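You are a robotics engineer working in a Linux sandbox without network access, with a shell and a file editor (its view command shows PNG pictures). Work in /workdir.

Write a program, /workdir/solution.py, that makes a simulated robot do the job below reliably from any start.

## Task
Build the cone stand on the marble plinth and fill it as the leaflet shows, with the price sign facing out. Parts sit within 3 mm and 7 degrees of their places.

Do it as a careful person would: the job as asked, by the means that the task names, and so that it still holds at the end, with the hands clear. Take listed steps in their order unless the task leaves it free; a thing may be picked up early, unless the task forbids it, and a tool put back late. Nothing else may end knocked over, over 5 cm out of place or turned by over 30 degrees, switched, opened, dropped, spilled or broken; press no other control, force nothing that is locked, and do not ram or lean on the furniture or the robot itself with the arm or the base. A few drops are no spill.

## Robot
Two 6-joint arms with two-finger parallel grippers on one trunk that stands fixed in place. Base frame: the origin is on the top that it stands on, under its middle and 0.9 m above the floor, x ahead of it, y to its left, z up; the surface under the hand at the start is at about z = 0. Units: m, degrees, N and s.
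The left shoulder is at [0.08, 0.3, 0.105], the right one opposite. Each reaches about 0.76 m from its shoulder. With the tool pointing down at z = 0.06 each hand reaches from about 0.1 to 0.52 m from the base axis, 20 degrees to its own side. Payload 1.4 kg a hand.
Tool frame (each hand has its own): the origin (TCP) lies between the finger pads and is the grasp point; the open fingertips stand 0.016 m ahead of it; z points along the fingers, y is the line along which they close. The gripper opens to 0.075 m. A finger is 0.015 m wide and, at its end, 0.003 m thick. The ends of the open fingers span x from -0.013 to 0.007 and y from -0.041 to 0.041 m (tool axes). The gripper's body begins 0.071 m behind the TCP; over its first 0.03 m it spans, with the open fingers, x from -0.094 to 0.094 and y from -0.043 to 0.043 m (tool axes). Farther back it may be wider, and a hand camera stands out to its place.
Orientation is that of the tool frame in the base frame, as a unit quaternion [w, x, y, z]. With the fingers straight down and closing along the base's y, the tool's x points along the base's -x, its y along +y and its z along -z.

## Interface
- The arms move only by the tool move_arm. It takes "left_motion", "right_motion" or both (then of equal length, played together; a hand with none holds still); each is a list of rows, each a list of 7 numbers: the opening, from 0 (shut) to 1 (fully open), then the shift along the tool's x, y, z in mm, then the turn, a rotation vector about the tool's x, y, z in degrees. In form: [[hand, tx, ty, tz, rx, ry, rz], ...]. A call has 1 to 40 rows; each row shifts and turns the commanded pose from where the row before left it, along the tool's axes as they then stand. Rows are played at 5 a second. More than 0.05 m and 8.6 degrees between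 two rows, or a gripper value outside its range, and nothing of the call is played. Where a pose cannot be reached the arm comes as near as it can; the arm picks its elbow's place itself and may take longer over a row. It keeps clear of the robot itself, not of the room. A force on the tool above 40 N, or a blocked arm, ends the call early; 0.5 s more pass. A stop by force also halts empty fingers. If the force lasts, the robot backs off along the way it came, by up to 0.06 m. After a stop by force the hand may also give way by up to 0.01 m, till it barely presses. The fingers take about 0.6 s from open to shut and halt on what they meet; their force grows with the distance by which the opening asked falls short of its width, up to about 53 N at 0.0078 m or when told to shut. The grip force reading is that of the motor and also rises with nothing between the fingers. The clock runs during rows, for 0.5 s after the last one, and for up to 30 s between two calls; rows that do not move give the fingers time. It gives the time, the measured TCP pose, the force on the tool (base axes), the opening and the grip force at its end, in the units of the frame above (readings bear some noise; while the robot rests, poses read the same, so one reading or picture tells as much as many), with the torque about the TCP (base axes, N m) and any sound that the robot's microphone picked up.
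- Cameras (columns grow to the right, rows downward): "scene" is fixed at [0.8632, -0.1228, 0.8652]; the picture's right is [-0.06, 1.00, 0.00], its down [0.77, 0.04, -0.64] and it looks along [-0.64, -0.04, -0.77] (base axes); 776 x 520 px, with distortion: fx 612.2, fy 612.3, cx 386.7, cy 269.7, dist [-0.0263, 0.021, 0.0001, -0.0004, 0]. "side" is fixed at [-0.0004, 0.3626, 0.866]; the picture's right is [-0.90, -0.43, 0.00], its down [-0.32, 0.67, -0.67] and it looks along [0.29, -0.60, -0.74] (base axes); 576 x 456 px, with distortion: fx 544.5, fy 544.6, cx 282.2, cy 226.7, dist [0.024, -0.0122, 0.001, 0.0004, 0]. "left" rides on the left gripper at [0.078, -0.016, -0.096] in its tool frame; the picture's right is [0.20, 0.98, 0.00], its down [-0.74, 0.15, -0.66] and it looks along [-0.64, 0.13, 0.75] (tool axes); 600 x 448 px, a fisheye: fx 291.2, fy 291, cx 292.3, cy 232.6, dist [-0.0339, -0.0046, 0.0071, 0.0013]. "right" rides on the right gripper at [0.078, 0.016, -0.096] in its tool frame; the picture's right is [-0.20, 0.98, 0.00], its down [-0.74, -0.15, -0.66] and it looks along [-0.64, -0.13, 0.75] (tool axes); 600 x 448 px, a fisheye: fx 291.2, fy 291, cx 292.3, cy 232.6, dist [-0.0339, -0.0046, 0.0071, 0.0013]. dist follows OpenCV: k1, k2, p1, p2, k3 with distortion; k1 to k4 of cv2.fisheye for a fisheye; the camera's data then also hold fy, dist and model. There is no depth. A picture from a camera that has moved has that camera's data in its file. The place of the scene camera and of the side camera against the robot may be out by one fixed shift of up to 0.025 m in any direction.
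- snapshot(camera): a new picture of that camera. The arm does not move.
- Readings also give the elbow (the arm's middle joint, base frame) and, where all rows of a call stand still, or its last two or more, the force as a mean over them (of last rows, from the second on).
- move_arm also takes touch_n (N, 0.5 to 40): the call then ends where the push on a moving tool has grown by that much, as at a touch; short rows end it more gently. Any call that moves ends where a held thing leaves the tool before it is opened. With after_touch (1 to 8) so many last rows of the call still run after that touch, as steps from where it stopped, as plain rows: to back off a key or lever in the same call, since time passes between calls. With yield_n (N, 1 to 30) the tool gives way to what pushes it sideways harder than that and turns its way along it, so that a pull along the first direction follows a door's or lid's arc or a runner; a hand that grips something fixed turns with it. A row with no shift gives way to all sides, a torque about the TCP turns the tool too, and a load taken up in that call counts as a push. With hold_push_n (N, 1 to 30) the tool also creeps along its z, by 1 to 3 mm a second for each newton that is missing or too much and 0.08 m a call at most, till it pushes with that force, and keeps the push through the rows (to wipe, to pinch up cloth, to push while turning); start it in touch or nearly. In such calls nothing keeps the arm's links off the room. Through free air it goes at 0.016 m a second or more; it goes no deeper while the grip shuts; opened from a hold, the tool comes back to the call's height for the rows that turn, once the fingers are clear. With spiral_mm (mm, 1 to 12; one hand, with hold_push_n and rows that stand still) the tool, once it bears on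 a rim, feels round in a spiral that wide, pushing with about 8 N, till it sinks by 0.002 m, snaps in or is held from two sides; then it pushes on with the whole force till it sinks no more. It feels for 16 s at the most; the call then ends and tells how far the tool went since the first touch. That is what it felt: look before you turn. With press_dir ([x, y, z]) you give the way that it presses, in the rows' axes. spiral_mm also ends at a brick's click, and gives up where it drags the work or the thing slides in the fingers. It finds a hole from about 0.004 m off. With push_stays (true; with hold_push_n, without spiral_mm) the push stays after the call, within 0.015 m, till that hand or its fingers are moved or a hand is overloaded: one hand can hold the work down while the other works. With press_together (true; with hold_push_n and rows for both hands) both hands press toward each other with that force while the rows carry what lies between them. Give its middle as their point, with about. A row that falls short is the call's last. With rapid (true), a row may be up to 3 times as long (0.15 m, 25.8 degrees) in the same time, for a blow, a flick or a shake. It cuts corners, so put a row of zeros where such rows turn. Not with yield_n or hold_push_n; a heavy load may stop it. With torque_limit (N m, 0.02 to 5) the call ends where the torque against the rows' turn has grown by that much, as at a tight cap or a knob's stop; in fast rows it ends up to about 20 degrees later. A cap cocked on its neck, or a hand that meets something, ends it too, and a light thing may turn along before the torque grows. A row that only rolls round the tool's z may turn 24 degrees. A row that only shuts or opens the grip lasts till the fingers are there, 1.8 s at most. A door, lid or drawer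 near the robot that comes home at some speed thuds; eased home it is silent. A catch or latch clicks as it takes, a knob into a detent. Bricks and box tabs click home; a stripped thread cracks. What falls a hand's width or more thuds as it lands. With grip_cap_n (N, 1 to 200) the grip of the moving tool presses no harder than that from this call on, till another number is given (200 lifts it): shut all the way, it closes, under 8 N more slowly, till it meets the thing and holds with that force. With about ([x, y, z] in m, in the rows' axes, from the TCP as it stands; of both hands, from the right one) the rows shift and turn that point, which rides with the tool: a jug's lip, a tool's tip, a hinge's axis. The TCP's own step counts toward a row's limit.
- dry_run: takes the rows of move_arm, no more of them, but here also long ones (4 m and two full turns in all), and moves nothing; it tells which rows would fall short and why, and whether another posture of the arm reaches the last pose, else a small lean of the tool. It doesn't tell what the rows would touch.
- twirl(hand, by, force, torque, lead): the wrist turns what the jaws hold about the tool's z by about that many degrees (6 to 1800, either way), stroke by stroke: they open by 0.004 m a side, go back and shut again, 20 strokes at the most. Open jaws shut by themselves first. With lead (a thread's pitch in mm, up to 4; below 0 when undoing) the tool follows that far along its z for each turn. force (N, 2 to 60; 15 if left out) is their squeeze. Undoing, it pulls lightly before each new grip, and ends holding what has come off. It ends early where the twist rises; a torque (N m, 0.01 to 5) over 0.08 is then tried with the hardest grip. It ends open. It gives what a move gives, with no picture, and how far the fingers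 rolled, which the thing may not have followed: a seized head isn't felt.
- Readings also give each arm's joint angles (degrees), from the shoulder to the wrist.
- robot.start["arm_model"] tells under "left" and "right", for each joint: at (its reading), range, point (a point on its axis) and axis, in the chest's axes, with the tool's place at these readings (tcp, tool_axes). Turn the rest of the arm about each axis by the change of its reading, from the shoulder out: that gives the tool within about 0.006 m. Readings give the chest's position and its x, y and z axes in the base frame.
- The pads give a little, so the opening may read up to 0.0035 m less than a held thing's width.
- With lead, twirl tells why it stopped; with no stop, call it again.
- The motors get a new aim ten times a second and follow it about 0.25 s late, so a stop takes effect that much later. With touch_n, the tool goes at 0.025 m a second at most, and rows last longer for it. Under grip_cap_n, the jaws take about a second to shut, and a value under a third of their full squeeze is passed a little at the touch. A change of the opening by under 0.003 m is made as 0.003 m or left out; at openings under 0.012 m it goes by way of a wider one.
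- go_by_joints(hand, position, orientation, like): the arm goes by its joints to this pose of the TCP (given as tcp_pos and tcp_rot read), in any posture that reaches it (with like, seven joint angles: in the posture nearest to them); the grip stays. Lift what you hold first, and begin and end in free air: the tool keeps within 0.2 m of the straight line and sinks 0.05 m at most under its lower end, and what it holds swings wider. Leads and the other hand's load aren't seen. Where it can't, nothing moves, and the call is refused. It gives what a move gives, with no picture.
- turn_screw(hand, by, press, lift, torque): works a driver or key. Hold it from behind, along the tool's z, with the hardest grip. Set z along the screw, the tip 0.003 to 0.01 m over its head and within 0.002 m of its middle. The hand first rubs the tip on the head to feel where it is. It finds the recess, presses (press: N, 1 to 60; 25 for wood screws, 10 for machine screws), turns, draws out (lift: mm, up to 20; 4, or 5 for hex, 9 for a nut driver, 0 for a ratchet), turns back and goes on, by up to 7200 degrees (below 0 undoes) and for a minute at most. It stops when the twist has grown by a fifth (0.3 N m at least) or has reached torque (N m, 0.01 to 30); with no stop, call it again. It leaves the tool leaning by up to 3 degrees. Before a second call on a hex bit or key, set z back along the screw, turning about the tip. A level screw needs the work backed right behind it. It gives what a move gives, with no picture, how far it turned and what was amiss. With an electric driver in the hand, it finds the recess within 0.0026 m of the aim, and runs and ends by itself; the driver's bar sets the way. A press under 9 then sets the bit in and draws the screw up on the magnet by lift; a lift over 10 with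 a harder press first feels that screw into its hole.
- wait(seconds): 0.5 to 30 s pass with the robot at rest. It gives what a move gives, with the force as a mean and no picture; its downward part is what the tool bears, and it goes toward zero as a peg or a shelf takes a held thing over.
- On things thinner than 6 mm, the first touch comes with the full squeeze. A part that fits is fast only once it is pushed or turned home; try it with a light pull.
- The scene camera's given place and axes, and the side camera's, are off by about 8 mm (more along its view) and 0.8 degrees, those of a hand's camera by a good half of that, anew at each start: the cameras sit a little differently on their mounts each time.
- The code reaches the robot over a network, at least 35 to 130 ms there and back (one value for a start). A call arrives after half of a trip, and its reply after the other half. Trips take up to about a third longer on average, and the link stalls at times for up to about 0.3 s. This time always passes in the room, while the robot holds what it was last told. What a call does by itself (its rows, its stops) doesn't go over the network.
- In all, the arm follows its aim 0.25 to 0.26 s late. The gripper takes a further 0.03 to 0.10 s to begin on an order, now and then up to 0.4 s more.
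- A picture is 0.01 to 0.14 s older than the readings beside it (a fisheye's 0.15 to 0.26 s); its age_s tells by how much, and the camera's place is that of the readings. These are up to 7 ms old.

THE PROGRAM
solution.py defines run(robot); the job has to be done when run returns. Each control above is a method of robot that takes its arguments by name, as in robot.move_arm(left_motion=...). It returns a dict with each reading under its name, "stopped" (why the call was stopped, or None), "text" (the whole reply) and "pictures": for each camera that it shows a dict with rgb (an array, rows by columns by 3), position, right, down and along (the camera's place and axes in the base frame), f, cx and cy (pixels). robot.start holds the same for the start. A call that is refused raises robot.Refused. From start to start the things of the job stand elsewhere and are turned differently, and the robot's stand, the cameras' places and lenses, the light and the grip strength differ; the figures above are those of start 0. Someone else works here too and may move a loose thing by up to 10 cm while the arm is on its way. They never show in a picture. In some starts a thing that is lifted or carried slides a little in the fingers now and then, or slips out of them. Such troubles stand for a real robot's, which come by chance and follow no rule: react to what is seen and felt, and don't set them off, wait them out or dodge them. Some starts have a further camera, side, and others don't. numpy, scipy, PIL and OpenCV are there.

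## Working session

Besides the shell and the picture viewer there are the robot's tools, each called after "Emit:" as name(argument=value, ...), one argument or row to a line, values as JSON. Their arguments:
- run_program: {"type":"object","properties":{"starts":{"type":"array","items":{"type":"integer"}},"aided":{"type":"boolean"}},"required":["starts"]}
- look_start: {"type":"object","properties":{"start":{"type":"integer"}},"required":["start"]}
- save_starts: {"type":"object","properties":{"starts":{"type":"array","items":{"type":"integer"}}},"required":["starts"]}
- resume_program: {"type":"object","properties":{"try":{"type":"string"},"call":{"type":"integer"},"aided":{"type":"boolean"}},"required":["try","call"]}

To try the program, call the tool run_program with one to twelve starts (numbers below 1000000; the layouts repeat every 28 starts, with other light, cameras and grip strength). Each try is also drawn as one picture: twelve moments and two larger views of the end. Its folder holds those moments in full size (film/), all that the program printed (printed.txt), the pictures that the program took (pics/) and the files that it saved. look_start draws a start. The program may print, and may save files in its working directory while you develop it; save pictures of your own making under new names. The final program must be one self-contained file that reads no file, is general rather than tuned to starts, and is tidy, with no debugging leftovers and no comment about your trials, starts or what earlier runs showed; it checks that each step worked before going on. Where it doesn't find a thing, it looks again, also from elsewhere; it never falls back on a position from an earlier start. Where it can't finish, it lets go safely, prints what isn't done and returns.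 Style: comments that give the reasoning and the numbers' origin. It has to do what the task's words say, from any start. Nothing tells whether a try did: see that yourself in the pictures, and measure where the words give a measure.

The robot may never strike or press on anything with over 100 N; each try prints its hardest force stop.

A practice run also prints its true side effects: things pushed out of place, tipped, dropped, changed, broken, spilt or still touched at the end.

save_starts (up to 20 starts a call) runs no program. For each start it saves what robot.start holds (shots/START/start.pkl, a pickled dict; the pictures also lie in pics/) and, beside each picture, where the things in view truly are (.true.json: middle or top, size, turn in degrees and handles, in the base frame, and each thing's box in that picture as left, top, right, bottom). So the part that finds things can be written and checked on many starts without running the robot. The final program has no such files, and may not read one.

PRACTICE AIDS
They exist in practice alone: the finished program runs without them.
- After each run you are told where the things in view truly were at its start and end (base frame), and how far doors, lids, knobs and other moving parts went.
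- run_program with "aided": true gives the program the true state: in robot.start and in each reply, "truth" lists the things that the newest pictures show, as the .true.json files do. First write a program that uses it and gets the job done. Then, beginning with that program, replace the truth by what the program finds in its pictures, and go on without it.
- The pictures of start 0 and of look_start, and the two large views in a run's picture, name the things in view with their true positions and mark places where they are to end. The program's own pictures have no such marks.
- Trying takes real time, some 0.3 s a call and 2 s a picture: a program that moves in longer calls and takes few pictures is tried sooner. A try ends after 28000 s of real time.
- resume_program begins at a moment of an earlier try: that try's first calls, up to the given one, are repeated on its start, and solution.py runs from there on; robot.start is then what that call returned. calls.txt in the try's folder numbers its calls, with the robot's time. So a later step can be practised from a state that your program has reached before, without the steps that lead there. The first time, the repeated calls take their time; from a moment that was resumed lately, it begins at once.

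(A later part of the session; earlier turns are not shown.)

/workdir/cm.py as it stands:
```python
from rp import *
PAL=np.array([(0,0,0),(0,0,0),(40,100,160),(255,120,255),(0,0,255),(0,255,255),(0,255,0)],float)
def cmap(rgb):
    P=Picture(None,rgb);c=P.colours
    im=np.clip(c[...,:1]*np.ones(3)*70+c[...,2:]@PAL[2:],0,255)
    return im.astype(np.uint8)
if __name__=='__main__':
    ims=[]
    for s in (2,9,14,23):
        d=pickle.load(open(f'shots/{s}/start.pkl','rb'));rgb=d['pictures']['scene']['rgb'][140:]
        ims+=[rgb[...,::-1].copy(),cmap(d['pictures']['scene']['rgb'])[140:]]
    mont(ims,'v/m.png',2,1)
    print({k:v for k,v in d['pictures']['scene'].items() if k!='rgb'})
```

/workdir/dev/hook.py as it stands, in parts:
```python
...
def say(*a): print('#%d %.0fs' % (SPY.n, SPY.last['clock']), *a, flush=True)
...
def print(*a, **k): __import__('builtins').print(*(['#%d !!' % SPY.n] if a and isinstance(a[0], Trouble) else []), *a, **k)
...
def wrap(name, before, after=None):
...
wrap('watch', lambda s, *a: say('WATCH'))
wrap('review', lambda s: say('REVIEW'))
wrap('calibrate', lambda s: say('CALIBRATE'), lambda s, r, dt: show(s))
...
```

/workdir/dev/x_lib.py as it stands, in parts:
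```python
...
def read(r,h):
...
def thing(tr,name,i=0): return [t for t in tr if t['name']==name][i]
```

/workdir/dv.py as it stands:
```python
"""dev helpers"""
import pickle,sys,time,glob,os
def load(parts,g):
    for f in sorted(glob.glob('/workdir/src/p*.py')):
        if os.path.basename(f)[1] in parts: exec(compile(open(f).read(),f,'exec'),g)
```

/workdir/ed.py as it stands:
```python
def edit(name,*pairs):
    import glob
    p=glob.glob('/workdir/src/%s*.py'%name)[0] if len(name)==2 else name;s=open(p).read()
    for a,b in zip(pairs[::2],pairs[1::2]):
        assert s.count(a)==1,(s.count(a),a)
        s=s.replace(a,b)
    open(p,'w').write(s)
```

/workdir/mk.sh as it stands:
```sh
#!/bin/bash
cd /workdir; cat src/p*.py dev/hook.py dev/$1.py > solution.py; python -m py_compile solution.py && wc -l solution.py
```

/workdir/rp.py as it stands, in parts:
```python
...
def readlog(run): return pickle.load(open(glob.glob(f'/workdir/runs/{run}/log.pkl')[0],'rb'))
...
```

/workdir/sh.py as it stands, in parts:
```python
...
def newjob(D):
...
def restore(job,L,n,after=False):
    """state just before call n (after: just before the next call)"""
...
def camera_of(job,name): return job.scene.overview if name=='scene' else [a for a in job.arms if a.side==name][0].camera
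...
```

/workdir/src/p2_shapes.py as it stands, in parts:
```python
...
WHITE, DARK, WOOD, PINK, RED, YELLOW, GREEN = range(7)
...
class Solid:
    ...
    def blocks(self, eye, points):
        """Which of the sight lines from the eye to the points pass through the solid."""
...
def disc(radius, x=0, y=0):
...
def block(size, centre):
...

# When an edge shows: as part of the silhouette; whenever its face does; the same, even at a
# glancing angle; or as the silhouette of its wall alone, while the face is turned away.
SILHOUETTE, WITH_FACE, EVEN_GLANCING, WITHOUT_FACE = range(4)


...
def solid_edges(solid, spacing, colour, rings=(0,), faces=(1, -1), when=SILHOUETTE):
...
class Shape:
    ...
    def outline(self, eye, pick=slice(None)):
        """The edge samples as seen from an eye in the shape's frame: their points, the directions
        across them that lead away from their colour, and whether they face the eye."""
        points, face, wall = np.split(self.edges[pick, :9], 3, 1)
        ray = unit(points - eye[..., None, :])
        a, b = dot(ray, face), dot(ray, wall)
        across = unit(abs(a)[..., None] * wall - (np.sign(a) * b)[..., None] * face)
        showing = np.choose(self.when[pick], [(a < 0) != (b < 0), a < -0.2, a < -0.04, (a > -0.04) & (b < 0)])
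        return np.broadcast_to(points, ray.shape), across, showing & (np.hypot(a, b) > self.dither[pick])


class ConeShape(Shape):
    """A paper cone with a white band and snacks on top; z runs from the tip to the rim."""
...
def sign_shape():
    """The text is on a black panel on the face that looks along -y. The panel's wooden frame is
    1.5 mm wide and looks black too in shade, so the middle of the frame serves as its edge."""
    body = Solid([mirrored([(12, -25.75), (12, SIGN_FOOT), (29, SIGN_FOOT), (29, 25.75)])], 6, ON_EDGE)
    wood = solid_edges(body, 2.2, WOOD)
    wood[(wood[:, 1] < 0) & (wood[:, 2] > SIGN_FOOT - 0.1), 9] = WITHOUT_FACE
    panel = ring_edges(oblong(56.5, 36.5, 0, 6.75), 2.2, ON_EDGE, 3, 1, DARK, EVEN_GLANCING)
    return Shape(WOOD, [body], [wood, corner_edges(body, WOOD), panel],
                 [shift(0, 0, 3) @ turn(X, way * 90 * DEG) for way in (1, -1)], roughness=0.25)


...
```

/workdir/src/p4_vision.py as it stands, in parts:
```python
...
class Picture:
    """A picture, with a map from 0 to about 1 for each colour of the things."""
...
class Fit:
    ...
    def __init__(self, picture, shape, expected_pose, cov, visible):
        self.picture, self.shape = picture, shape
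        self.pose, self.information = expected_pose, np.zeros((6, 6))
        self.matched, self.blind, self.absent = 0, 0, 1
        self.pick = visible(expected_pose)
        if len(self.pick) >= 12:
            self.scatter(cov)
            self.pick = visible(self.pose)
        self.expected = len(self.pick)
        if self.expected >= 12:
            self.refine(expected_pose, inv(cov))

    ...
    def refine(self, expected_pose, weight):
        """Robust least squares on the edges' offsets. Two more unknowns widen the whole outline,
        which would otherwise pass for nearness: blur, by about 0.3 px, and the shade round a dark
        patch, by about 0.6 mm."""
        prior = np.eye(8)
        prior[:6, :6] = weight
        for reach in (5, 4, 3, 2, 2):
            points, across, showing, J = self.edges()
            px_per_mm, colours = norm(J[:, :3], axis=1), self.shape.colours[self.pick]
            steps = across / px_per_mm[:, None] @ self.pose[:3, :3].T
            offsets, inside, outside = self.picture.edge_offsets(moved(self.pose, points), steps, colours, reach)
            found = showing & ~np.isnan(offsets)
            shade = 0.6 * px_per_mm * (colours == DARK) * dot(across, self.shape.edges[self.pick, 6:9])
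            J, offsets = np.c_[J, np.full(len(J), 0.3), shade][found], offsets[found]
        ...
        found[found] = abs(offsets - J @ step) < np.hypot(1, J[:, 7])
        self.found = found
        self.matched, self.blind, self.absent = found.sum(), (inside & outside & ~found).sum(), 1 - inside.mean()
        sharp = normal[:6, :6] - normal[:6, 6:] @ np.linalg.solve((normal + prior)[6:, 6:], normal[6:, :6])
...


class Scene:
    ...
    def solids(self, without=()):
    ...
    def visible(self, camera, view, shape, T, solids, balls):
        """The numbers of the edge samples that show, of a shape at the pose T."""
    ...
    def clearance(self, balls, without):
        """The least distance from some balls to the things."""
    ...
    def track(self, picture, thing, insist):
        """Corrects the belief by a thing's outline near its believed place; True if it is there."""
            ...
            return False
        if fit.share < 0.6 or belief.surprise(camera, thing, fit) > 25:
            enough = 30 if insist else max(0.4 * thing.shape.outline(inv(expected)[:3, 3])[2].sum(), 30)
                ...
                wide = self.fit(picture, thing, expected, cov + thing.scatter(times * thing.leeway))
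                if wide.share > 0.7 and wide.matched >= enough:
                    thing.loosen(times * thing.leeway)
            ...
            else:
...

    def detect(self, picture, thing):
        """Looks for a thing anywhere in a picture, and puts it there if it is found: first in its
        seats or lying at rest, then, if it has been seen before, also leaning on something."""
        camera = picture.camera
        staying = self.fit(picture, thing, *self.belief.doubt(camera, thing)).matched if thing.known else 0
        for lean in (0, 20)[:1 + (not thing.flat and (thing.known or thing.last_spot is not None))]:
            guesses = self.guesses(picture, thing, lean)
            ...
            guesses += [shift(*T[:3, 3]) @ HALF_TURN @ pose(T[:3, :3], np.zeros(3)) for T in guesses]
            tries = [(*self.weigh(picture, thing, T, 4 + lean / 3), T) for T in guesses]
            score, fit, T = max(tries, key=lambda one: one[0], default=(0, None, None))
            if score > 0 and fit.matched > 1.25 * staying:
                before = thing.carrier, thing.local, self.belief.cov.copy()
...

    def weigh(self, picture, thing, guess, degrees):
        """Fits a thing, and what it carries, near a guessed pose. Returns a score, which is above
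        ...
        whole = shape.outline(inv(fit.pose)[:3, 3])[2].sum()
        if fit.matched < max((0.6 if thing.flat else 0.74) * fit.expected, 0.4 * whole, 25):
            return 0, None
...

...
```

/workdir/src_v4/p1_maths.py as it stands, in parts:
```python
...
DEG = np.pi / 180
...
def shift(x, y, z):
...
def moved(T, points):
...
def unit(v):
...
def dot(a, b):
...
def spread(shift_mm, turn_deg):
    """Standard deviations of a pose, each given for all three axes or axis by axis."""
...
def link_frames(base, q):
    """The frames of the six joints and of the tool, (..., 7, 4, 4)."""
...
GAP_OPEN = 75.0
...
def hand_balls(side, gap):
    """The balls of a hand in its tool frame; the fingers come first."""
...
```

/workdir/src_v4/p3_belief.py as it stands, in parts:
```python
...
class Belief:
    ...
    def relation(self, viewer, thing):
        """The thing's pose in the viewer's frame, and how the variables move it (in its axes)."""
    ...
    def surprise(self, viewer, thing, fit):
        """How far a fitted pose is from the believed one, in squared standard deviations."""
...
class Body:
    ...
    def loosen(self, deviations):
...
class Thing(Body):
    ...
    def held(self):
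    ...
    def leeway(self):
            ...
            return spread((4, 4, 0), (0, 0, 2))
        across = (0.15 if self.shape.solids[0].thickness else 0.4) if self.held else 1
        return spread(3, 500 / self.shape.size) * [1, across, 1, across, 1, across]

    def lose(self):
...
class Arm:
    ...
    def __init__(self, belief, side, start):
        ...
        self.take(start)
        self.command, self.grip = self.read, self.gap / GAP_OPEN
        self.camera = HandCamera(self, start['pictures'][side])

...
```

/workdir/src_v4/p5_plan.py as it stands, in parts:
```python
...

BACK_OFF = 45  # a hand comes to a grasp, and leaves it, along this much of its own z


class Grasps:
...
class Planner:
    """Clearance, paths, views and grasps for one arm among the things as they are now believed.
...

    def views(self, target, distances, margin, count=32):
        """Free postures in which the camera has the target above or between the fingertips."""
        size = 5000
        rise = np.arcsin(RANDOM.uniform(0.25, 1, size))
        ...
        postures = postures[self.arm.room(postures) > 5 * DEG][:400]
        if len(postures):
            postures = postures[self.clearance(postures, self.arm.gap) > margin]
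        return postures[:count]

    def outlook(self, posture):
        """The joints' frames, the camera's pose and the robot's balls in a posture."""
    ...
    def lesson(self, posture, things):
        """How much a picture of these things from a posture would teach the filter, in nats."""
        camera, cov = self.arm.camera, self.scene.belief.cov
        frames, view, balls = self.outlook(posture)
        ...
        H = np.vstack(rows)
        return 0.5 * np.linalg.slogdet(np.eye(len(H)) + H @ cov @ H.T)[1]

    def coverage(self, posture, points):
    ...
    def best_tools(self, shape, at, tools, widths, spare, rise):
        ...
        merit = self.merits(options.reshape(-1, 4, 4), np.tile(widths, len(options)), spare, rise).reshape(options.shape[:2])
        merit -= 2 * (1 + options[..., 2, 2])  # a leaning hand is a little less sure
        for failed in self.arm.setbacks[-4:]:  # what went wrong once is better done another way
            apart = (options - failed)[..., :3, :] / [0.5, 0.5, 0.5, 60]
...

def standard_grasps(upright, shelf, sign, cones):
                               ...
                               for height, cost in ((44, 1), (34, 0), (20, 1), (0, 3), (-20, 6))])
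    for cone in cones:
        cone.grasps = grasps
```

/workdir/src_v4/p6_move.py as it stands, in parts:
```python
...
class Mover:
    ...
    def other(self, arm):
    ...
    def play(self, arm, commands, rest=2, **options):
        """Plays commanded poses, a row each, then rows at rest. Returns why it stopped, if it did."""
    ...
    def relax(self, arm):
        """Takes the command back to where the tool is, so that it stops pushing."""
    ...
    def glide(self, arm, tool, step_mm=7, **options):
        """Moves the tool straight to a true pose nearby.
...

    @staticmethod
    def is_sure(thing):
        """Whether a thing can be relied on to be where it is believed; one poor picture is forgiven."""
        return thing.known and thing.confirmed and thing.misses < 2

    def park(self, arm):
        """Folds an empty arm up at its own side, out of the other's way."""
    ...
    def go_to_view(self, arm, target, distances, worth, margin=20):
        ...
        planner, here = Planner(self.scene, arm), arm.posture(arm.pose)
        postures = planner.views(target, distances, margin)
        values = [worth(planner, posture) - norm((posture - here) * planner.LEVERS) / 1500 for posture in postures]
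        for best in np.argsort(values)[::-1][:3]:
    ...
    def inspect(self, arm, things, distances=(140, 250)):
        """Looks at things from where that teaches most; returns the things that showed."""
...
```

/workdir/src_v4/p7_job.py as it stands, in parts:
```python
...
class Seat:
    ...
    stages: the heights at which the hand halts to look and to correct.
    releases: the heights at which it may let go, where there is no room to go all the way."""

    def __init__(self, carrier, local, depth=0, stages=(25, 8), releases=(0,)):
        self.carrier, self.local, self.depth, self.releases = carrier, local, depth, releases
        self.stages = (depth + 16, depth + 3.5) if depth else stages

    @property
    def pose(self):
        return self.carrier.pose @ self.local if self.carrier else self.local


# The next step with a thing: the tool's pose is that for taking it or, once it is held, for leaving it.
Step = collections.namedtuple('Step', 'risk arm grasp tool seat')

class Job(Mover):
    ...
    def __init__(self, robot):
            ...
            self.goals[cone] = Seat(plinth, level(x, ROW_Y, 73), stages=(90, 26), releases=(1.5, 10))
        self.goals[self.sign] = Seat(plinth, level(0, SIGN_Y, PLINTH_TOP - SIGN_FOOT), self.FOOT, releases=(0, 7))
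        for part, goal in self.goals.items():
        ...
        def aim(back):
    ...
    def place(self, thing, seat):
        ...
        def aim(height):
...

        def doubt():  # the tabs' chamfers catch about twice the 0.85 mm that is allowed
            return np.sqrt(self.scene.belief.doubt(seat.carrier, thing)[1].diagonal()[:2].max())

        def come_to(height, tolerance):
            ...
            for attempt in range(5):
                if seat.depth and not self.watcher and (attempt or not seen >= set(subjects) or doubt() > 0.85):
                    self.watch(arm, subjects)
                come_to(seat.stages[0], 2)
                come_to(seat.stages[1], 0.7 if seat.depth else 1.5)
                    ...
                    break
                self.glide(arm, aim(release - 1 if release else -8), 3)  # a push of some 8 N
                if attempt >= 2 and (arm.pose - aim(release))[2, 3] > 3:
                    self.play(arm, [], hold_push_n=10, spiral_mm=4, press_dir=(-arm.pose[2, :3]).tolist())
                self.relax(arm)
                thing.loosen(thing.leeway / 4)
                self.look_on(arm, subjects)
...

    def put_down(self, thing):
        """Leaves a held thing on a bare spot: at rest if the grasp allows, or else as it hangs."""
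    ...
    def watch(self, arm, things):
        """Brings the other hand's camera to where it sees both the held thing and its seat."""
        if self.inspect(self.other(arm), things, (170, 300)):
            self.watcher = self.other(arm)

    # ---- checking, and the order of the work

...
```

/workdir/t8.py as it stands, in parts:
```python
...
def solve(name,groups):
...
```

View /workdir/v/m.png

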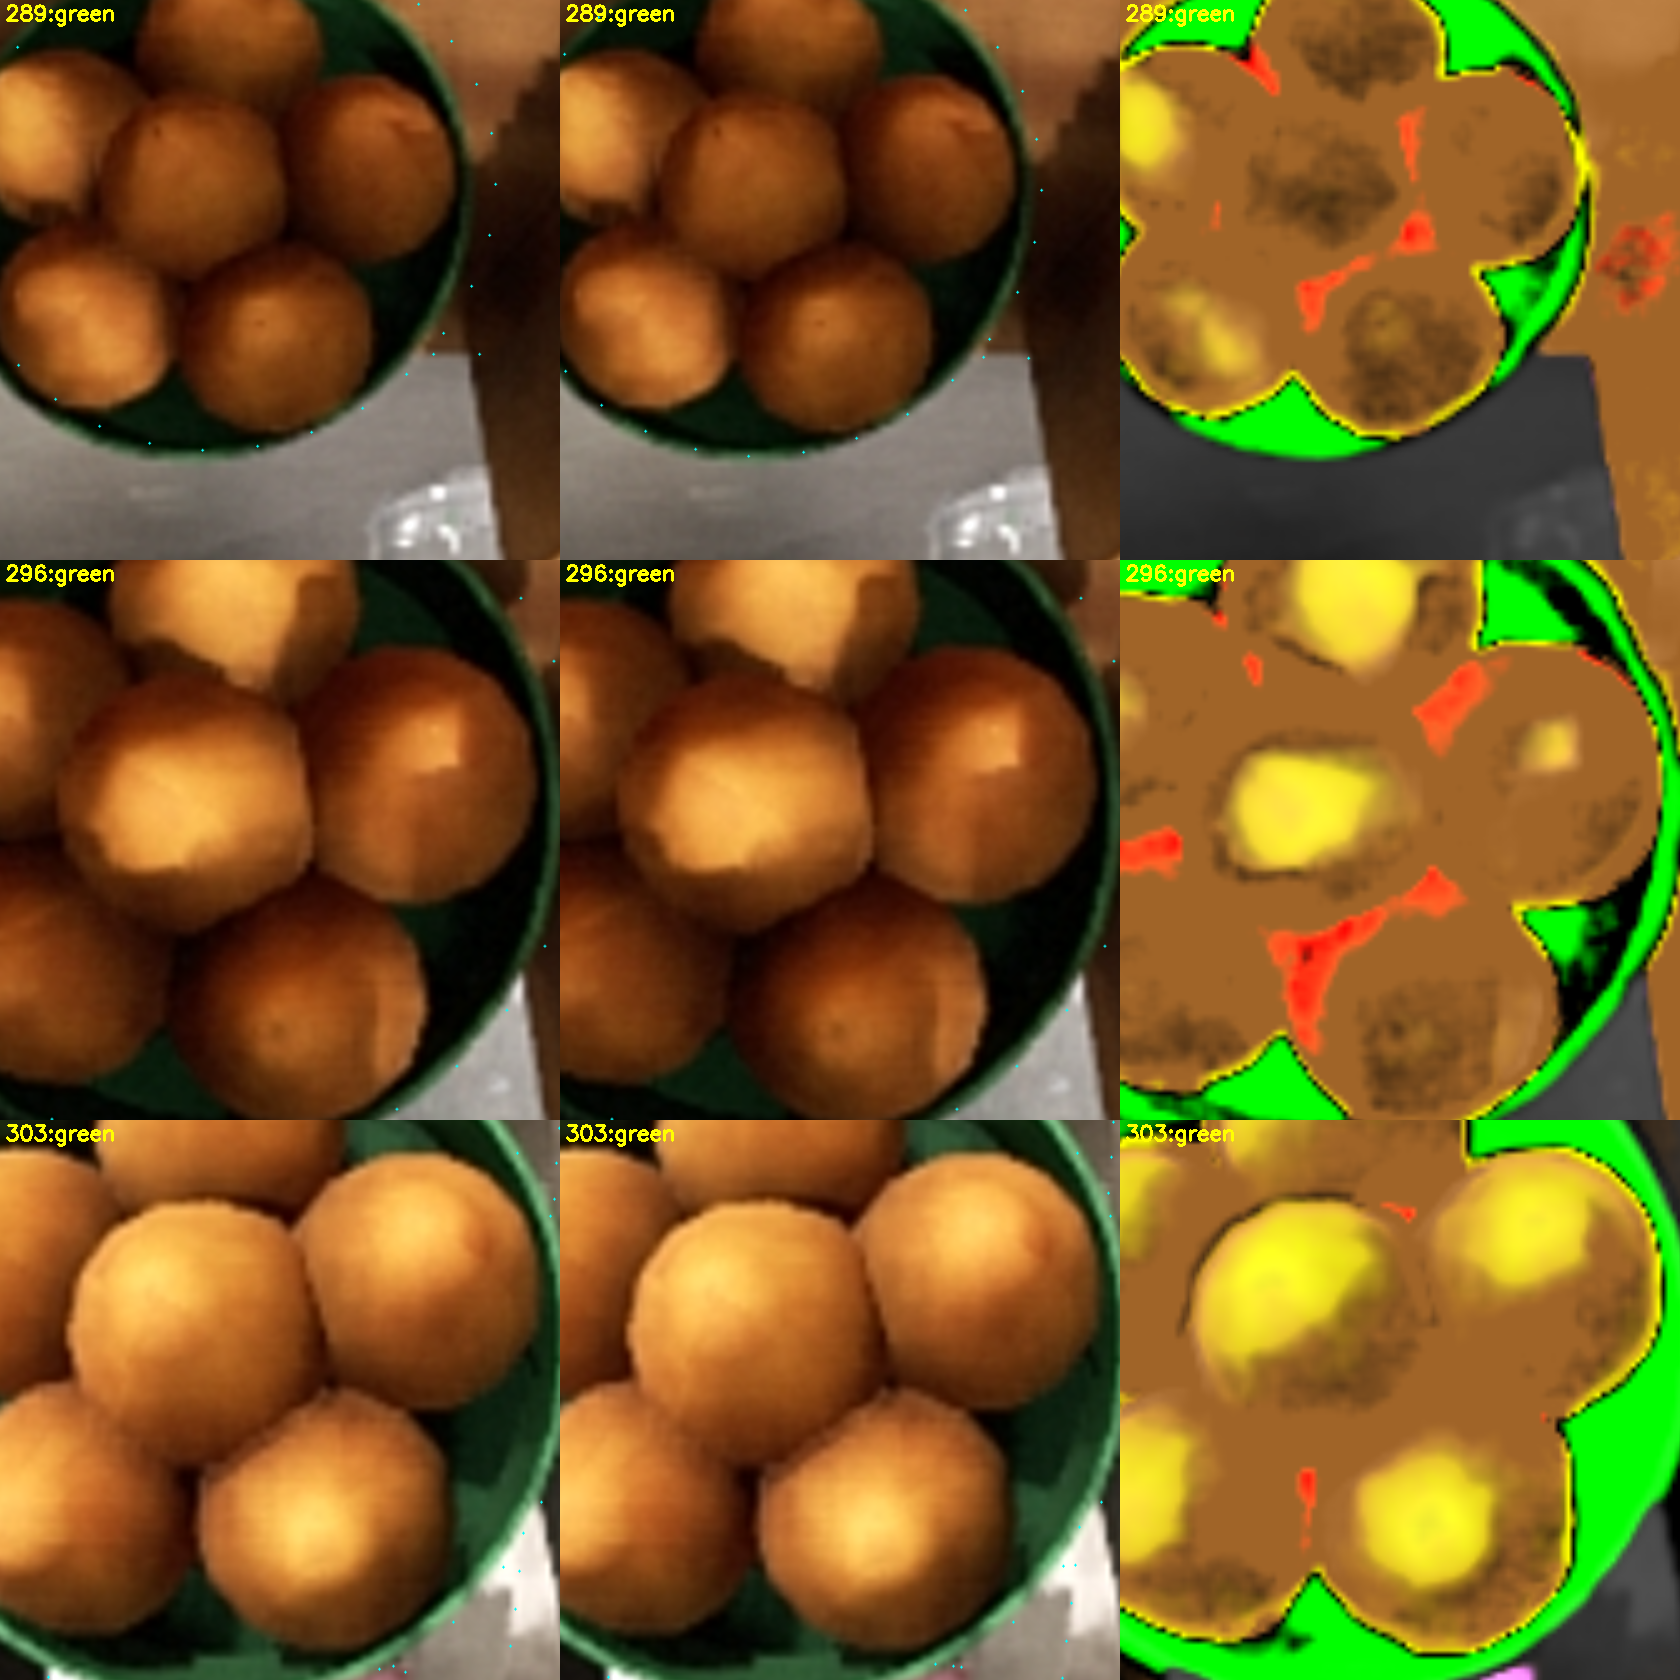

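```bash
cd /workdir && export OMP_NUM_THREADS=1 OPENBLAS_NUM_THREADS=1 && python - <<'E'
from ed import edit
edit('p2',
"""# When an edge shows: as part of the silhouette; whenever its face does; the same, even at a
# glancing angle; or as the silhouette of its wall alone, while the face is turned away.
SILHOUETTE, WITH_FACE, EVEN_GLANCING, WITHOUT_FACE = range(4)
""","""# When an edge shows: as part of the silhouette; the same, but not beyond a face that is seen at a
# glancing angle; whenever its face shows; the same, even at a glancing angle; or as the
# silhouette of its wall alone, while the face is turned away.
SILHOUETTE, NOT_GLANCING, WITH_FACE, EVEN_GLANCING, WITHOUT_FACE = range(5)
""",
"""        showing = np.choose(self.when[pick], [(a < 0) != (b < 0), a < -0.2, a < -0.04, (a > -0.04) & (b < 0)])
""","""        showing = np.choose(self.when[pick], [(a < 0) != (b < 0), np.where(b < 0, a >= 0, a < -0.25),
                                              a < -0.2, a < -0.04, (a > -0.04) & (b < 0)])
""",
"""    1.5 mm wide and looks black too in shade, so the middle of the frame serves as its edge.\"\"\"
""","""    1.5 mm wide and looks black too in shade, so the middle of the frame serves as its edge.
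    At a glancing angle, the varnish mirrors what lies beyond it.\"\"\"
""",
"""    wood = solid_edges(body, 2.2, WOOD)
""","""    wood = solid_edges(body, 2.2, WOOD, when=NOT_GLANCING)
""")
edit('p3',
"self.read, self.gap / GAP_OPEN","self.read, min(self.gap / GAP_OPEN, 1)",
"(0.15 if self.shape.solids[0].thickness else 0.4)","(0.03 if self.shape.solids[0].thickness else 0.4)")
edit('p4',
"""        self.found = found
""","""        telling = self.shape.telling[self.pick]
        self.convincing = (found & telling).sum() >= max(0.55 * telling.sum(), 9)
""",
"""    absent: the share of all that lacks this colour.\"\"\"""","""    absent: the share of all that lacks this colour.
    convincing: those samples match that tell the shape's size, as they must for a new find.\"\"\"""",
"self.matched, self.blind, self.absent = 0, 0, 1","self.matched, self.blind, self.absent, self.convincing = 0, 0, 1, False",
"if fit.share < 0.6 or belief.surprise(camera, thing, fit) > 25:","if fit.share < 0.6 or belief.surprise(camera, thing, fit) > 25 or not (thing.confirmed or fit.convincing):",
"if wide.share > 0.7 and wide.matched >= enough:","if wide.convincing and wide.share > 0.7 and wide.matched >= enough:",
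"if fit.matched < max((0.6 if thing.flat else 0.74) * fit.expected, 0.4 * whole, 25):","if not fit.convincing or fit.matched < max((0.6 if thing.flat else 0.74) * fit.expected, 0.4 * whole, 25):",
"""        \"\"\"Looks for a thing anywhere in a picture, and puts it there if it is found: first in its
        seats or lying at rest, then, if it has been seen before, also leaning on something.\"\"\"
        camera = picture.camera
        staying = self.fit(picture, thing, *self.belief.doubt(camera, thing)).matched if thing.known else 0
        for lean in""","""        \"\"\"Looks for a thing anywhere in a picture, and puts it there if it is found: in one of its
        seats, lying at rest or, if it has been seen before, also leaning on something.\"\"\"
        camera, tries = picture.camera, []
        staying = self.fit(picture, thing, *self.belief.doubt(camera, thing)).matched if thing.known else 0
        for lean in""",
"""            tries = [(*self.weigh(picture, thing, T, 4 + lean / 3), T) for T in guesses]
            score, fit, T = max(tries, key=lambda one: one[0], default=(0, None, None))
""","""            tries += [(*self.weigh(picture, thing, T, 4 + lean / 3), T, lean) for T in guesses]
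        for score, fit, T, lean in sorted(tries, key=lambda one: one[0] * (one[3] / 200 - 1))[:3]:  # leaning is rarer
""")
edit('p5',
"""        if len(postures):
            postures = postures[self.clearance(postures, self.arm.gap) > margin]
        return postures[:count]
""","""        if not all(thing.flat or thing.is_sure for thing in self.scene.things):  # it may lie anywhere
            hands = moved(link_frames(self.arm.base, postures)[:, 6], hand_balls(self.arm.side, GAP_OPEN)[:, :3])
            postures = postures[hands[..., 2].min(1) > 100]
        for gap in (self.arm.gap, 0, GAP_OPEN / 2, GAP_OPEN):  # the fingers may open or shut there
            if len(postures):
                postures = postures[self.clearance(postures, gap) > margin]
        return postures[:count]
""",
"""        \"\"\"How much a picture of these things from a posture would teach the filter, in nats.\"\"\"
""","""        \"\"\"How much a picture of these things from a posture would teach the filter, in nats. Of a
        held thing and another, only that counts which tells how they lie to each other.\"\"\"
""",
"""        return 0.5 * np.linalg.slogdet(np.eye(len(H)) + H @ cov @ H.T)[1]
""","""        beside = np.zeros_like(cov)
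        if things[0].held and things[1:]:
            G = self.scene.belief.relation(things[1], things[0])[1]
            beside = cov - cov @ G.T @ np.linalg.solve(G @ cov @ G.T, G @ cov)
        whole, wasted = (np.linalg.slogdet(np.eye(len(H)) + H @ each @ H.T)[1] for each in (cov, beside))
        return (whole - wasted) / 2
""",
"""        merit -= 2 * (1 + options[..., 2, 2])  # a leaning hand is a little less sure
""","""        merit -= 2 * (1 + options[..., 2, 2])  # a leaning hand is a little less sure, and so is a blind one
        eyes, middle = (options @ self.arm.camera.mount)[..., :3, 3], at[:3, 3] + rise / 2 * Z
        merit -= 3 * np.any([solid.blocks(moved(back, middle[None])[0], moved(back, eyes.reshape(-1, 3)))
                             for solid, back in self.solids], 0).reshape(merit.shape)
""",
"""    for cone in cones:
        cone.grasps = grasps
""","""    eyes = moved(grasps.tools, HAND_CAMERA[None])[:, 0] - ConeShape.TIP * Z
    grasps.costs += 5 * (unit(eyes)[:, 2] > np.cos(25 * DEG))  # from there the rim hides the flanks
    for cone in cones:
        cone.grasps = grasps
""",
"""BACK_OFF = 45  # a hand comes to a grasp, and leaves it, along this much of its own z
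""","""BACK_OFF = 45  # a hand comes to a grasp, and leaves it, along this much of its own z
HAND_CAMERA = np.array([78, 0, -96])  # in the tool's frame, midway between the left's and the right's
""")
edit('p3',
"""    @property
    def leeway(self):""","""    @property
    def is_sure(self):
        \"\"\"Whether it can be relied on to be where it is believed; one poor picture is forgiven.\"\"\"
        return self.known and self.confirmed and self.misses < 2

    @property
    def leeway(self):""")
edit('p6',
"""    @staticmethod
    def is_sure(thing):
        \"\"\"Whether a thing can be relied on to be where it is believed; one poor picture is forgiven.\"\"\"
        return thing.known and thing.confirmed and thing.misses < 2

""","")
import re
for f in ('src/p6_move.py','src/p7_job.py'):
    s=open(f).read();s=re.sub(r'self\.is_sure\(([\w.]+)\)',r'\1.is_sure',s);open(f,'w').write(s)
E
grep -n "is_sure" src/*.py t*.py dev/*.py | cut -c1-150; sed -i 's/f.found/f.fnd/' t22.py; cat > t25.py <<'E'
"""detection after a drop"""
from sh import *
D=readlog('012_start200');L=D['log'];job=newjob(D);S=job.scene;t=job.cones[2]
for n in (307,309,315,318,326,329,335,337,343,345,348):
    e=L[n-1];c=e['kw']['camera'];cam=camera_of(job,c);restore(job,L,n,False);P=Picture(cam,e['r']['pictures'][c]['rgb'])
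    tr=t.known and S.track(P,t,True) and t.pose[:3,3]
    out=[]
    for k in range(2):
        restore(job,L,n,False)
        if t.known: t.lose()
        t.last_spot=np.array([380,250.]);t0=time.time()
        ok=S.detect(P,t);out+=[ok and t.pose[:3,3],ok and t.pose[:3,2]]
    print(n,'track',tr,'det',*out,'%.1fs'%(time.time()-t0))
E
python t25.py
```

```text
src/p3_belief.py:114:    def is_sure(self):
src/p5_plan.py:155:        if not all(thing.flat or thing.is_sure for thing in self.scene.things):  # it may lie anywhere
src/p6_move.py:111:            if error() < 1.5 * tolerance or not all(thing.is_sure for thing in subjects):
src/p7_job.py:196:            if not thing.is_sure or norm((tool - step.tool)[:3, 3]) > 12:
src/p7_job.py:230:            if not all(each.is_sure for each in subjects) or norm((now - tool)[:2, 3]) > 30:
src/p7_job.py:337:                if not upright.is_sure and self.check(upright):
src/p7_job.py:348:        if thing.held and not thing.is_sure and not self.inspect(self.other(thing.carrier), [thing]) >= {thing}:
src/p7_job.py:356:        if not self.plinth.is_sure:
src/p7_job.py:375:                if thing.held or thing.is_sure:
src/p7_job.py:391:            if part not in seen or not part.is_sure or self.offset(part, self.goals[part])[0] > 2.4:
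307 track False det False False False False 1.5s
309 track False det [391.1 277.2  28.4] [-1. -0.  0.] [392.  276.6  26.9] [-1. -0.  0.] 2.9s
315 track False det [390.2 275.   25. ] [-1.  0.  0.] [388.6 274.1  25.7] [-1. -0.  0.] 3.0s
318 track False det False False False False 2.8s
326 track False det False False False False 3.2s
329 track False det [372.9 235.2  16.3] [-1.   0.1  0.2] [373.  235.2  16.9] [-1.   0.1  0.2] 3.2s
335 track False det False False False False 3.3s
337 track False det False False False False 2.9s
343 track False det False False False False 1.5s
345 track False det [373.8 234.8  16.5] [-1.   0.1  0.2] [372.6 235.8  17.6] [-1.   0.1  0.2] 2.9s
348 track [371.9 235.2  16.9] det [371.1 234.7  17.6] [-1.   0.1  0.2] [370.9 234.7  17.7] [-1.   0.1  0.2] 3.4s
```

```bash
cd /workdir && export OMP_NUM_THREADS=1 OPENBLAS_NUM_THREADS=1 && python - <<'E'
from ed import edit
edit('p7',
"""        def doubt():  # the tabs' chamfers catch about twice the 0.85 mm that is allowed
            return np.sqrt(self.scene.belief.doubt(seat.carrier, thing)[1].diagonal()[:2].max())
""","""        def doubt():  # how far sideways the lowest points may be from where they are believed
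            J = np.array([np.r_[axis, np.cross(point, axis)] for point in lowest for axis in (X, Y)])
            return np.sqrt(dot(J @ self.scene.belief.doubt(seat.carrier, thing)[1], J).max())
""",
"""                if seat.depth and not self.watcher and (attempt or not seen >= set(subjects) or doubt() > 0.85):
                    self.watch(arm, subjects)
""","""                if subjects and (attempt or thing not in seen or doubt() > seat.doubt_allowed):
                    self.watch(arm, subjects)
""",
"""                self.glide(arm, aim(release - 1 if release else -8), 3)  # a push of some 8 N
                if attempt >= 2 and (arm.pose - aim(release))[2, 3] > 3:
                    self.play(arm, [], hold_push_n=10, spiral_mm=4, press_dir=(-arm.pose[2, :3]).tolist())
                self.relax(arm)
""","""                self.insert(arm, aim, release or -5)
""",
"""    def put_down(self, thing):""","""    def insert(self, arm, aim, bottom):
        \"\"\"Brings a tab down into its slot, to a height above its seat or until it bears on it.

        The soft arm swerves under load, so each short step steers back to the slot's axis. A tab
        that catches on the slot's lip is rubbed round it under a light push.\"\"\"
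        free_lag = (arm.read - arm.command)[2, 3]
        for _ in range(8):
            height, push = (arm.pose - aim(0))[2, 3], (arm.read - arm.command)[2, 3] - free_lag  # about 1 N a mm
            if height < bottom or push > (11 if height > 3 else 5):
                break
            if push > 5:
                self.play(arm, [shift(x, y, 0) @ arm.command for x, y in [*disc(3)[::8], *disc(3)[::8], (0, 0)]])
            self.glide(arm, aim(max(height - 6, bottom - 1)), 3)
        self.relax(arm)

    def put_down(self, thing):""",
"""        \"\"\"Brings the other hand's camera to where it sees both the held thing and its seat.\"\"\"
        if self.inspect(self.other(arm), things, (170, 300)):
            self.watcher = self.other(arm)
""","""        \"\"\"Brings the other hand's camera to where it sees both the held thing and its seat.\"\"\"
        arm.held.loosen(spread(0.5, 1))  # many pictures from one camera share their faults
        seen = self.inspect(self.other(arm), things, (150, 300)) or self.inspect(self.other(arm), things, (200, 400))
        self.watcher = self.other(arm) if seen else None
""",
"""    releases: the heights at which it may let go, where there is no room to go all the way.\"\"\"

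    def __init__(self, carrier, local, depth=0, stages=(25, 8), releases=(0,)):
        self.carrier, self.local, self.depth, self.releases = carrier, local, depth, releases
        self.stages = (depth + 16, depth + 3.5) if depth else stages
""","""    releases: the heights at which it may let go, where there is no room to go all the way.
    doubt_allowed: with more, the other hand has to watch. It is about half of what a tab's
    chamfer catches, or of the room round a cone's tip.\"\"\"

    def __init__(self, carrier, local, depth=0, stages=(25, 8), releases=(0,), doubt_allowed=None):
        self.carrier, self.local, self.depth, self.releases = carrier, local, depth, releases
        self.stages = (depth + 16, depth + 3.5) if depth else stages
        self.doubt_allowed = doubt_allowed or (1 if depth else 2)
""",
"""self.FOOT, releases=(0, 7))""","""self.FOOT, releases=(0, 7),
                                     doubt_allowed=0.2)""")
edit('dev/hook.py',"wrap('review',","wrap('insert', None, lambda s, r, dt, arm, aim, b: say('  inserted to %.1f' % (arm.pose - aim(0))[2, 3]))\nwrap('review',")
E
cat > t26.py <<'E'
"""watcher's views in logged states"""
from sh import *
import rp
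ims=[]
for a in sys.argv[1:]:
    run,n=a.split(':');n=int(n);D=readlog(run);L=D['log'];job=newjob(D);S=job.scene;restore(job,L,n,True)
    S.keep_out=[block((200, 2000, 230), (740, 0, 115))]
    arm=[x for x in S.arms if x.held][0];w=job.other(arm);t=arm.held;things=[t,job.plinth];t.loosen(spread(.5,1))
    target=np.mean([moved(x.pose,x.shape.balls[:,:3]).mean(0) for x in things],0)
    for dist in ((150,300),(200,400)):
        t0=time.time();P=Planner(S,w);Q=P.views(target,dist,20,999)
        res=[]
        for q in Q[:32]:
            fr,view,balls=P.outlook(q)
            res.append((round(float(P.lesson(q,things)),1),round(float(P.lesson(q,things[::-1])),1),*[len(S.visible(w.camera,view,x.shape,x.pose,S.solids([x]),balls)) for x in things],(inv(t.pose)@view)[:3,3].astype(int).tolist()))
        print(a,dist,len(Q),'%.1fs'%(time.time()-t0),'new',sorted(res)[::-1][:2],'old',sorted(res,key=lambda r:-r[1])[:1])
E
python t26.py 012_start217:410 012_start200:426 012_start198:330 012_start214:439 012_start214:303 012_start204:345
```

```text
012_start217:410 (150, 300) 0 0.1s new [] old []
012_start217:410 (200, 400) 5 0.2s new [(9.4, 16.9, 111, 94, [-205, -114, 85]), (9.1, 16.2, 122, 96, [-187, -168, 88])] old [(9.4, 16.9, 111, 94, [-205, -114, 85])]
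012_start200:426 (150, 300) 4 0.2s new [(0.0, 7.5, 11, 91, [-136, 229, 64]), (0.0, 7.2, 0, 73, [-140, 151, 131])] old [(0.0, 7.5, 11, 91, [-136, 229, 64])]
012_start200:426 (200, 400) 53 0.9s new [(5.2, 12.1, 38, 65, [-220, 95, 169]), (4.4, 10.6, 37, 73, [-229, 129, 266])] old [(5.2, 12.1, 38, 65, [-220, 95, 169])]
012_start198:330 (150, 300) 37 1.0s new [(5.0, 12.7, 38, 93, [94, 220, 55]), (4.7, 10.4, 30, 42, [-36, 146, 219])] old [(5.0, 12.7, 38, 93, [94, 220, 55])]
012_start198:330 (200, 400) 105 0.9s new [(5.5, 11.5, 36, 54, [59, 124, 246]), (5.3, 11.0, 39, 60, [-67, 126, 291])] old [(5.5, 11.5, 36, 54, [59, 124, 246])]
012_start214:439 (150, 300) 61 0.7s new [(3.7, 12.3, 52, 63, [363, 126, 193]), (3.6, 12.1, 63, 28, [322, 166, 127])] old [(3.4, 12.4, 45, 54, [286, 140, 147])]
012_start214:439 (200, 400) 88 0.7s new [(3.3, 10.7, 53, 28, [377, 142, 186]), (3.2, 11.0, 71, 62, [395, 268, 299])] old [(3.2, 11.0, 71, 62, [395, 268, 299])]
012_start214:303 (150, 300) 15 0.5s new [(8.9, 16.9, 95, 63, [139, 1, 182]), (8.5, 16.3, 73, 55, [56, -105, 167])] old [(8.9, 16.9, 95, 63, [139, 1, 182])]
012_start214:303 (200, 400) 87 1.0s new [(9.1, 17.3, 71, 57, [62, -78, 156]), (8.6, 16.1, 82, 71, [113, -72, 197])] old [(9.1, 17.3, 71, 57, [62, -78, 156])]
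012_start204:345 (150, 300) 1 0.1s new [(6.1, 10.4, 99, 70, [-103, -80, 198])] old [(6.1, 10.4, 99, 70, [-103, -80, 198])]
012_start204:345 (200, 400) 4 0.2s new [(5.6, 9.8, 101, 92, [14, -165, 217]), (5.5, 8.9, 94, 89, [-84, -184, 37])] old [(5.6, 9.8, 101, 92, [14, -165, 217])]
```

```bash
cd /workdir && export OMP_NUM_THREADS=1 OPENBLAS_NUM_THREADS=1 && python - <<'E'
from ed import edit
edit('p5',
"""    def views(self, target, distances, margin, count=32):
        \"\"\"Free postures in which the camera has the target above or between the fingertips.\"\"\"
""","""    def views(self, target, distances, margin):
        \"\"\"Random free postures in which the camera has the target above or between the fingertips.\"\"\"
""",
"        return postures[:count]\n","        return postures\n")
edit('p6',
"""        postures = planner.views(target, distances, margin)
""","""        candidates = (posture for _ in range(8) for posture in planner.views(target, distances, margin))
        postures = list(itertools.islice(candidates, 90 if self.other(arm).held else 32))  # a watcher has few good views
""")
edit('p7',
"""        seen = self.inspect(self.other(arm), things, (150, 300)) or self.inspect(self.other(arm), things, (200, 400))
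        self.watcher = self.other(arm) if seen else None
""","""        self.watcher = self.other(arm) if self.inspect(self.other(arm), things, (150, 380)) else None
""")
edit('t26.py',"((150,300),(200,400))","((150,380),)","Q=P.views(target,dist,20,999)","Q=list(itertools.islice((q for _ in range(8) for q in P.views(target,dist,20)),90))","Q[:32]","Q")
E
python t26.py 012_start217:410 012_start200:426 012_start198:330 012_start214:439 012_start214:303 012_start204:345; cat t20.py; cat fake.py | head -80
```

```text
012_start217:410 (150, 380) 15 1.1s new [(9.4, 16.6, 121, 92, [-191, -151, 73]), (9.3, 16.7, 119, 98, [-189, -144, 101])] old [(9.3, 16.7, 119, 98, [-189, -144, 101])]
012_start200:426 (150, 380) 90 2.6s new [(5.5, 13.4, 33, 91, [-101, 233, 67]), (5.3, 11.1, 47, 58, [-250, 95, 227])] old [(5.5, 13.4, 33, 91, [-101, 233, 67])]
012_start198:330 (150, 380) 90 2.5s new [(6.4, 12.5, 53, 61, [-65, 87, 257]), (5.6, 11.6, 37, 55, [62, 124, 245])] old [(6.4, 12.5, 53, 61, [-65, 87, 257])]
012_start214:439 (150, 380) 90 2.2s new [(4.0, 13.0, 62, 91, [325, 164, 226]), (3.8, 12.8, 51, 70, [286, 122, 185])] old [(4.0, 13.0, 62, 91, [325, 164, 226])]
012_start214:303 (150, 380) 90 2.7s new [(8.6, 16.4, 90, 79, [146, -2, 206]), (8.6, 16.1, 91, 73, [144, 2, 218])] old [(8.6, 16.4, 90, 79, [146, -2, 206])]
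012_start204:345 (150, 380) 36 1.7s new [(6.8, 11.9, 113, 90, [-112, -92, 163]), (6.6, 11.7, 119, 93, [-109, -118, 164])] old [(6.8, 11.9, 113, 90, [-112, -92, 163])]
from t16 import *
import time
for s in map(int,sys.argv[1:]):
    job,T=setup(s);G=job.sign.shape.grasps;t=job.sign;goal=job.goals[t]
    txt='%2d'%s
    for k in range(4):
        t0=time.time();st=job.plan(t,goal,job.stopovers(t))
        kind='goal' if st.seat is goal else getattr(st.seat.carrier,'name','flat')
        txt+=' | %.1f %s %s -> %s %s %.0fs'%(st.risk,st.arm.side[0],desc(G,st.grasp),kind,(inv(st.seat.carrier.pose)@st.seat.pose if st.seat.carrier else st.seat.pose)[:2,3].round(),time.time()-t0)
        if st.seat is goal or st.risk>100: break
        t.put(st.seat.carrier,st.seat.local,spread(1,1));job.halts[t]+=1
    print(txt,flush=True)
"""kinematic fake robot with blank pictures, to shake out bugs"""
import pickle,numpy as np,sys
import solution as S
class Fake:
    class Refused(Exception): pass
    def __init__(s,n):
        s.start=pickle.load(open(f'shots/{n}/start.pkl','rb'));s.r=dict(s.start);sc=S.Scene(s.start);s.T={a.side:a.read for a in sc.arms}
    def move_arm(s,**kw):
        for h in s.T:
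            for row in kw.get(h+'_motion',[]):
                assert np.linalg.norm(row[1:4])<50 and np.linalg.norm(row[4:])<8.6,row
                s.T[h]=s.T[h]@S.motion(np.array(row[1:])*S.spread(1,1));s.r[h+'_finger_gap']=row[0]*.075;s.r['clock']+=.2
            x,y,z,w=S.Rotation.from_matrix(s.T[h][:3,:3]).as_quat();s.r[h+'_tcp_rot']=[w,x,y,z];s.r[h+'_tcp_pos']=s.T[h][:3,3]/1000
        s.r['text']='';return dict(s.r)
    def snapshot(s,camera): return dict(pictures=s.start['pictures'],text='',stopped=None)
if __name__=='__main__':
    import os;f=Fake(int(sys.argv[1]));os.chdir('/tmp');S.run(f)
```

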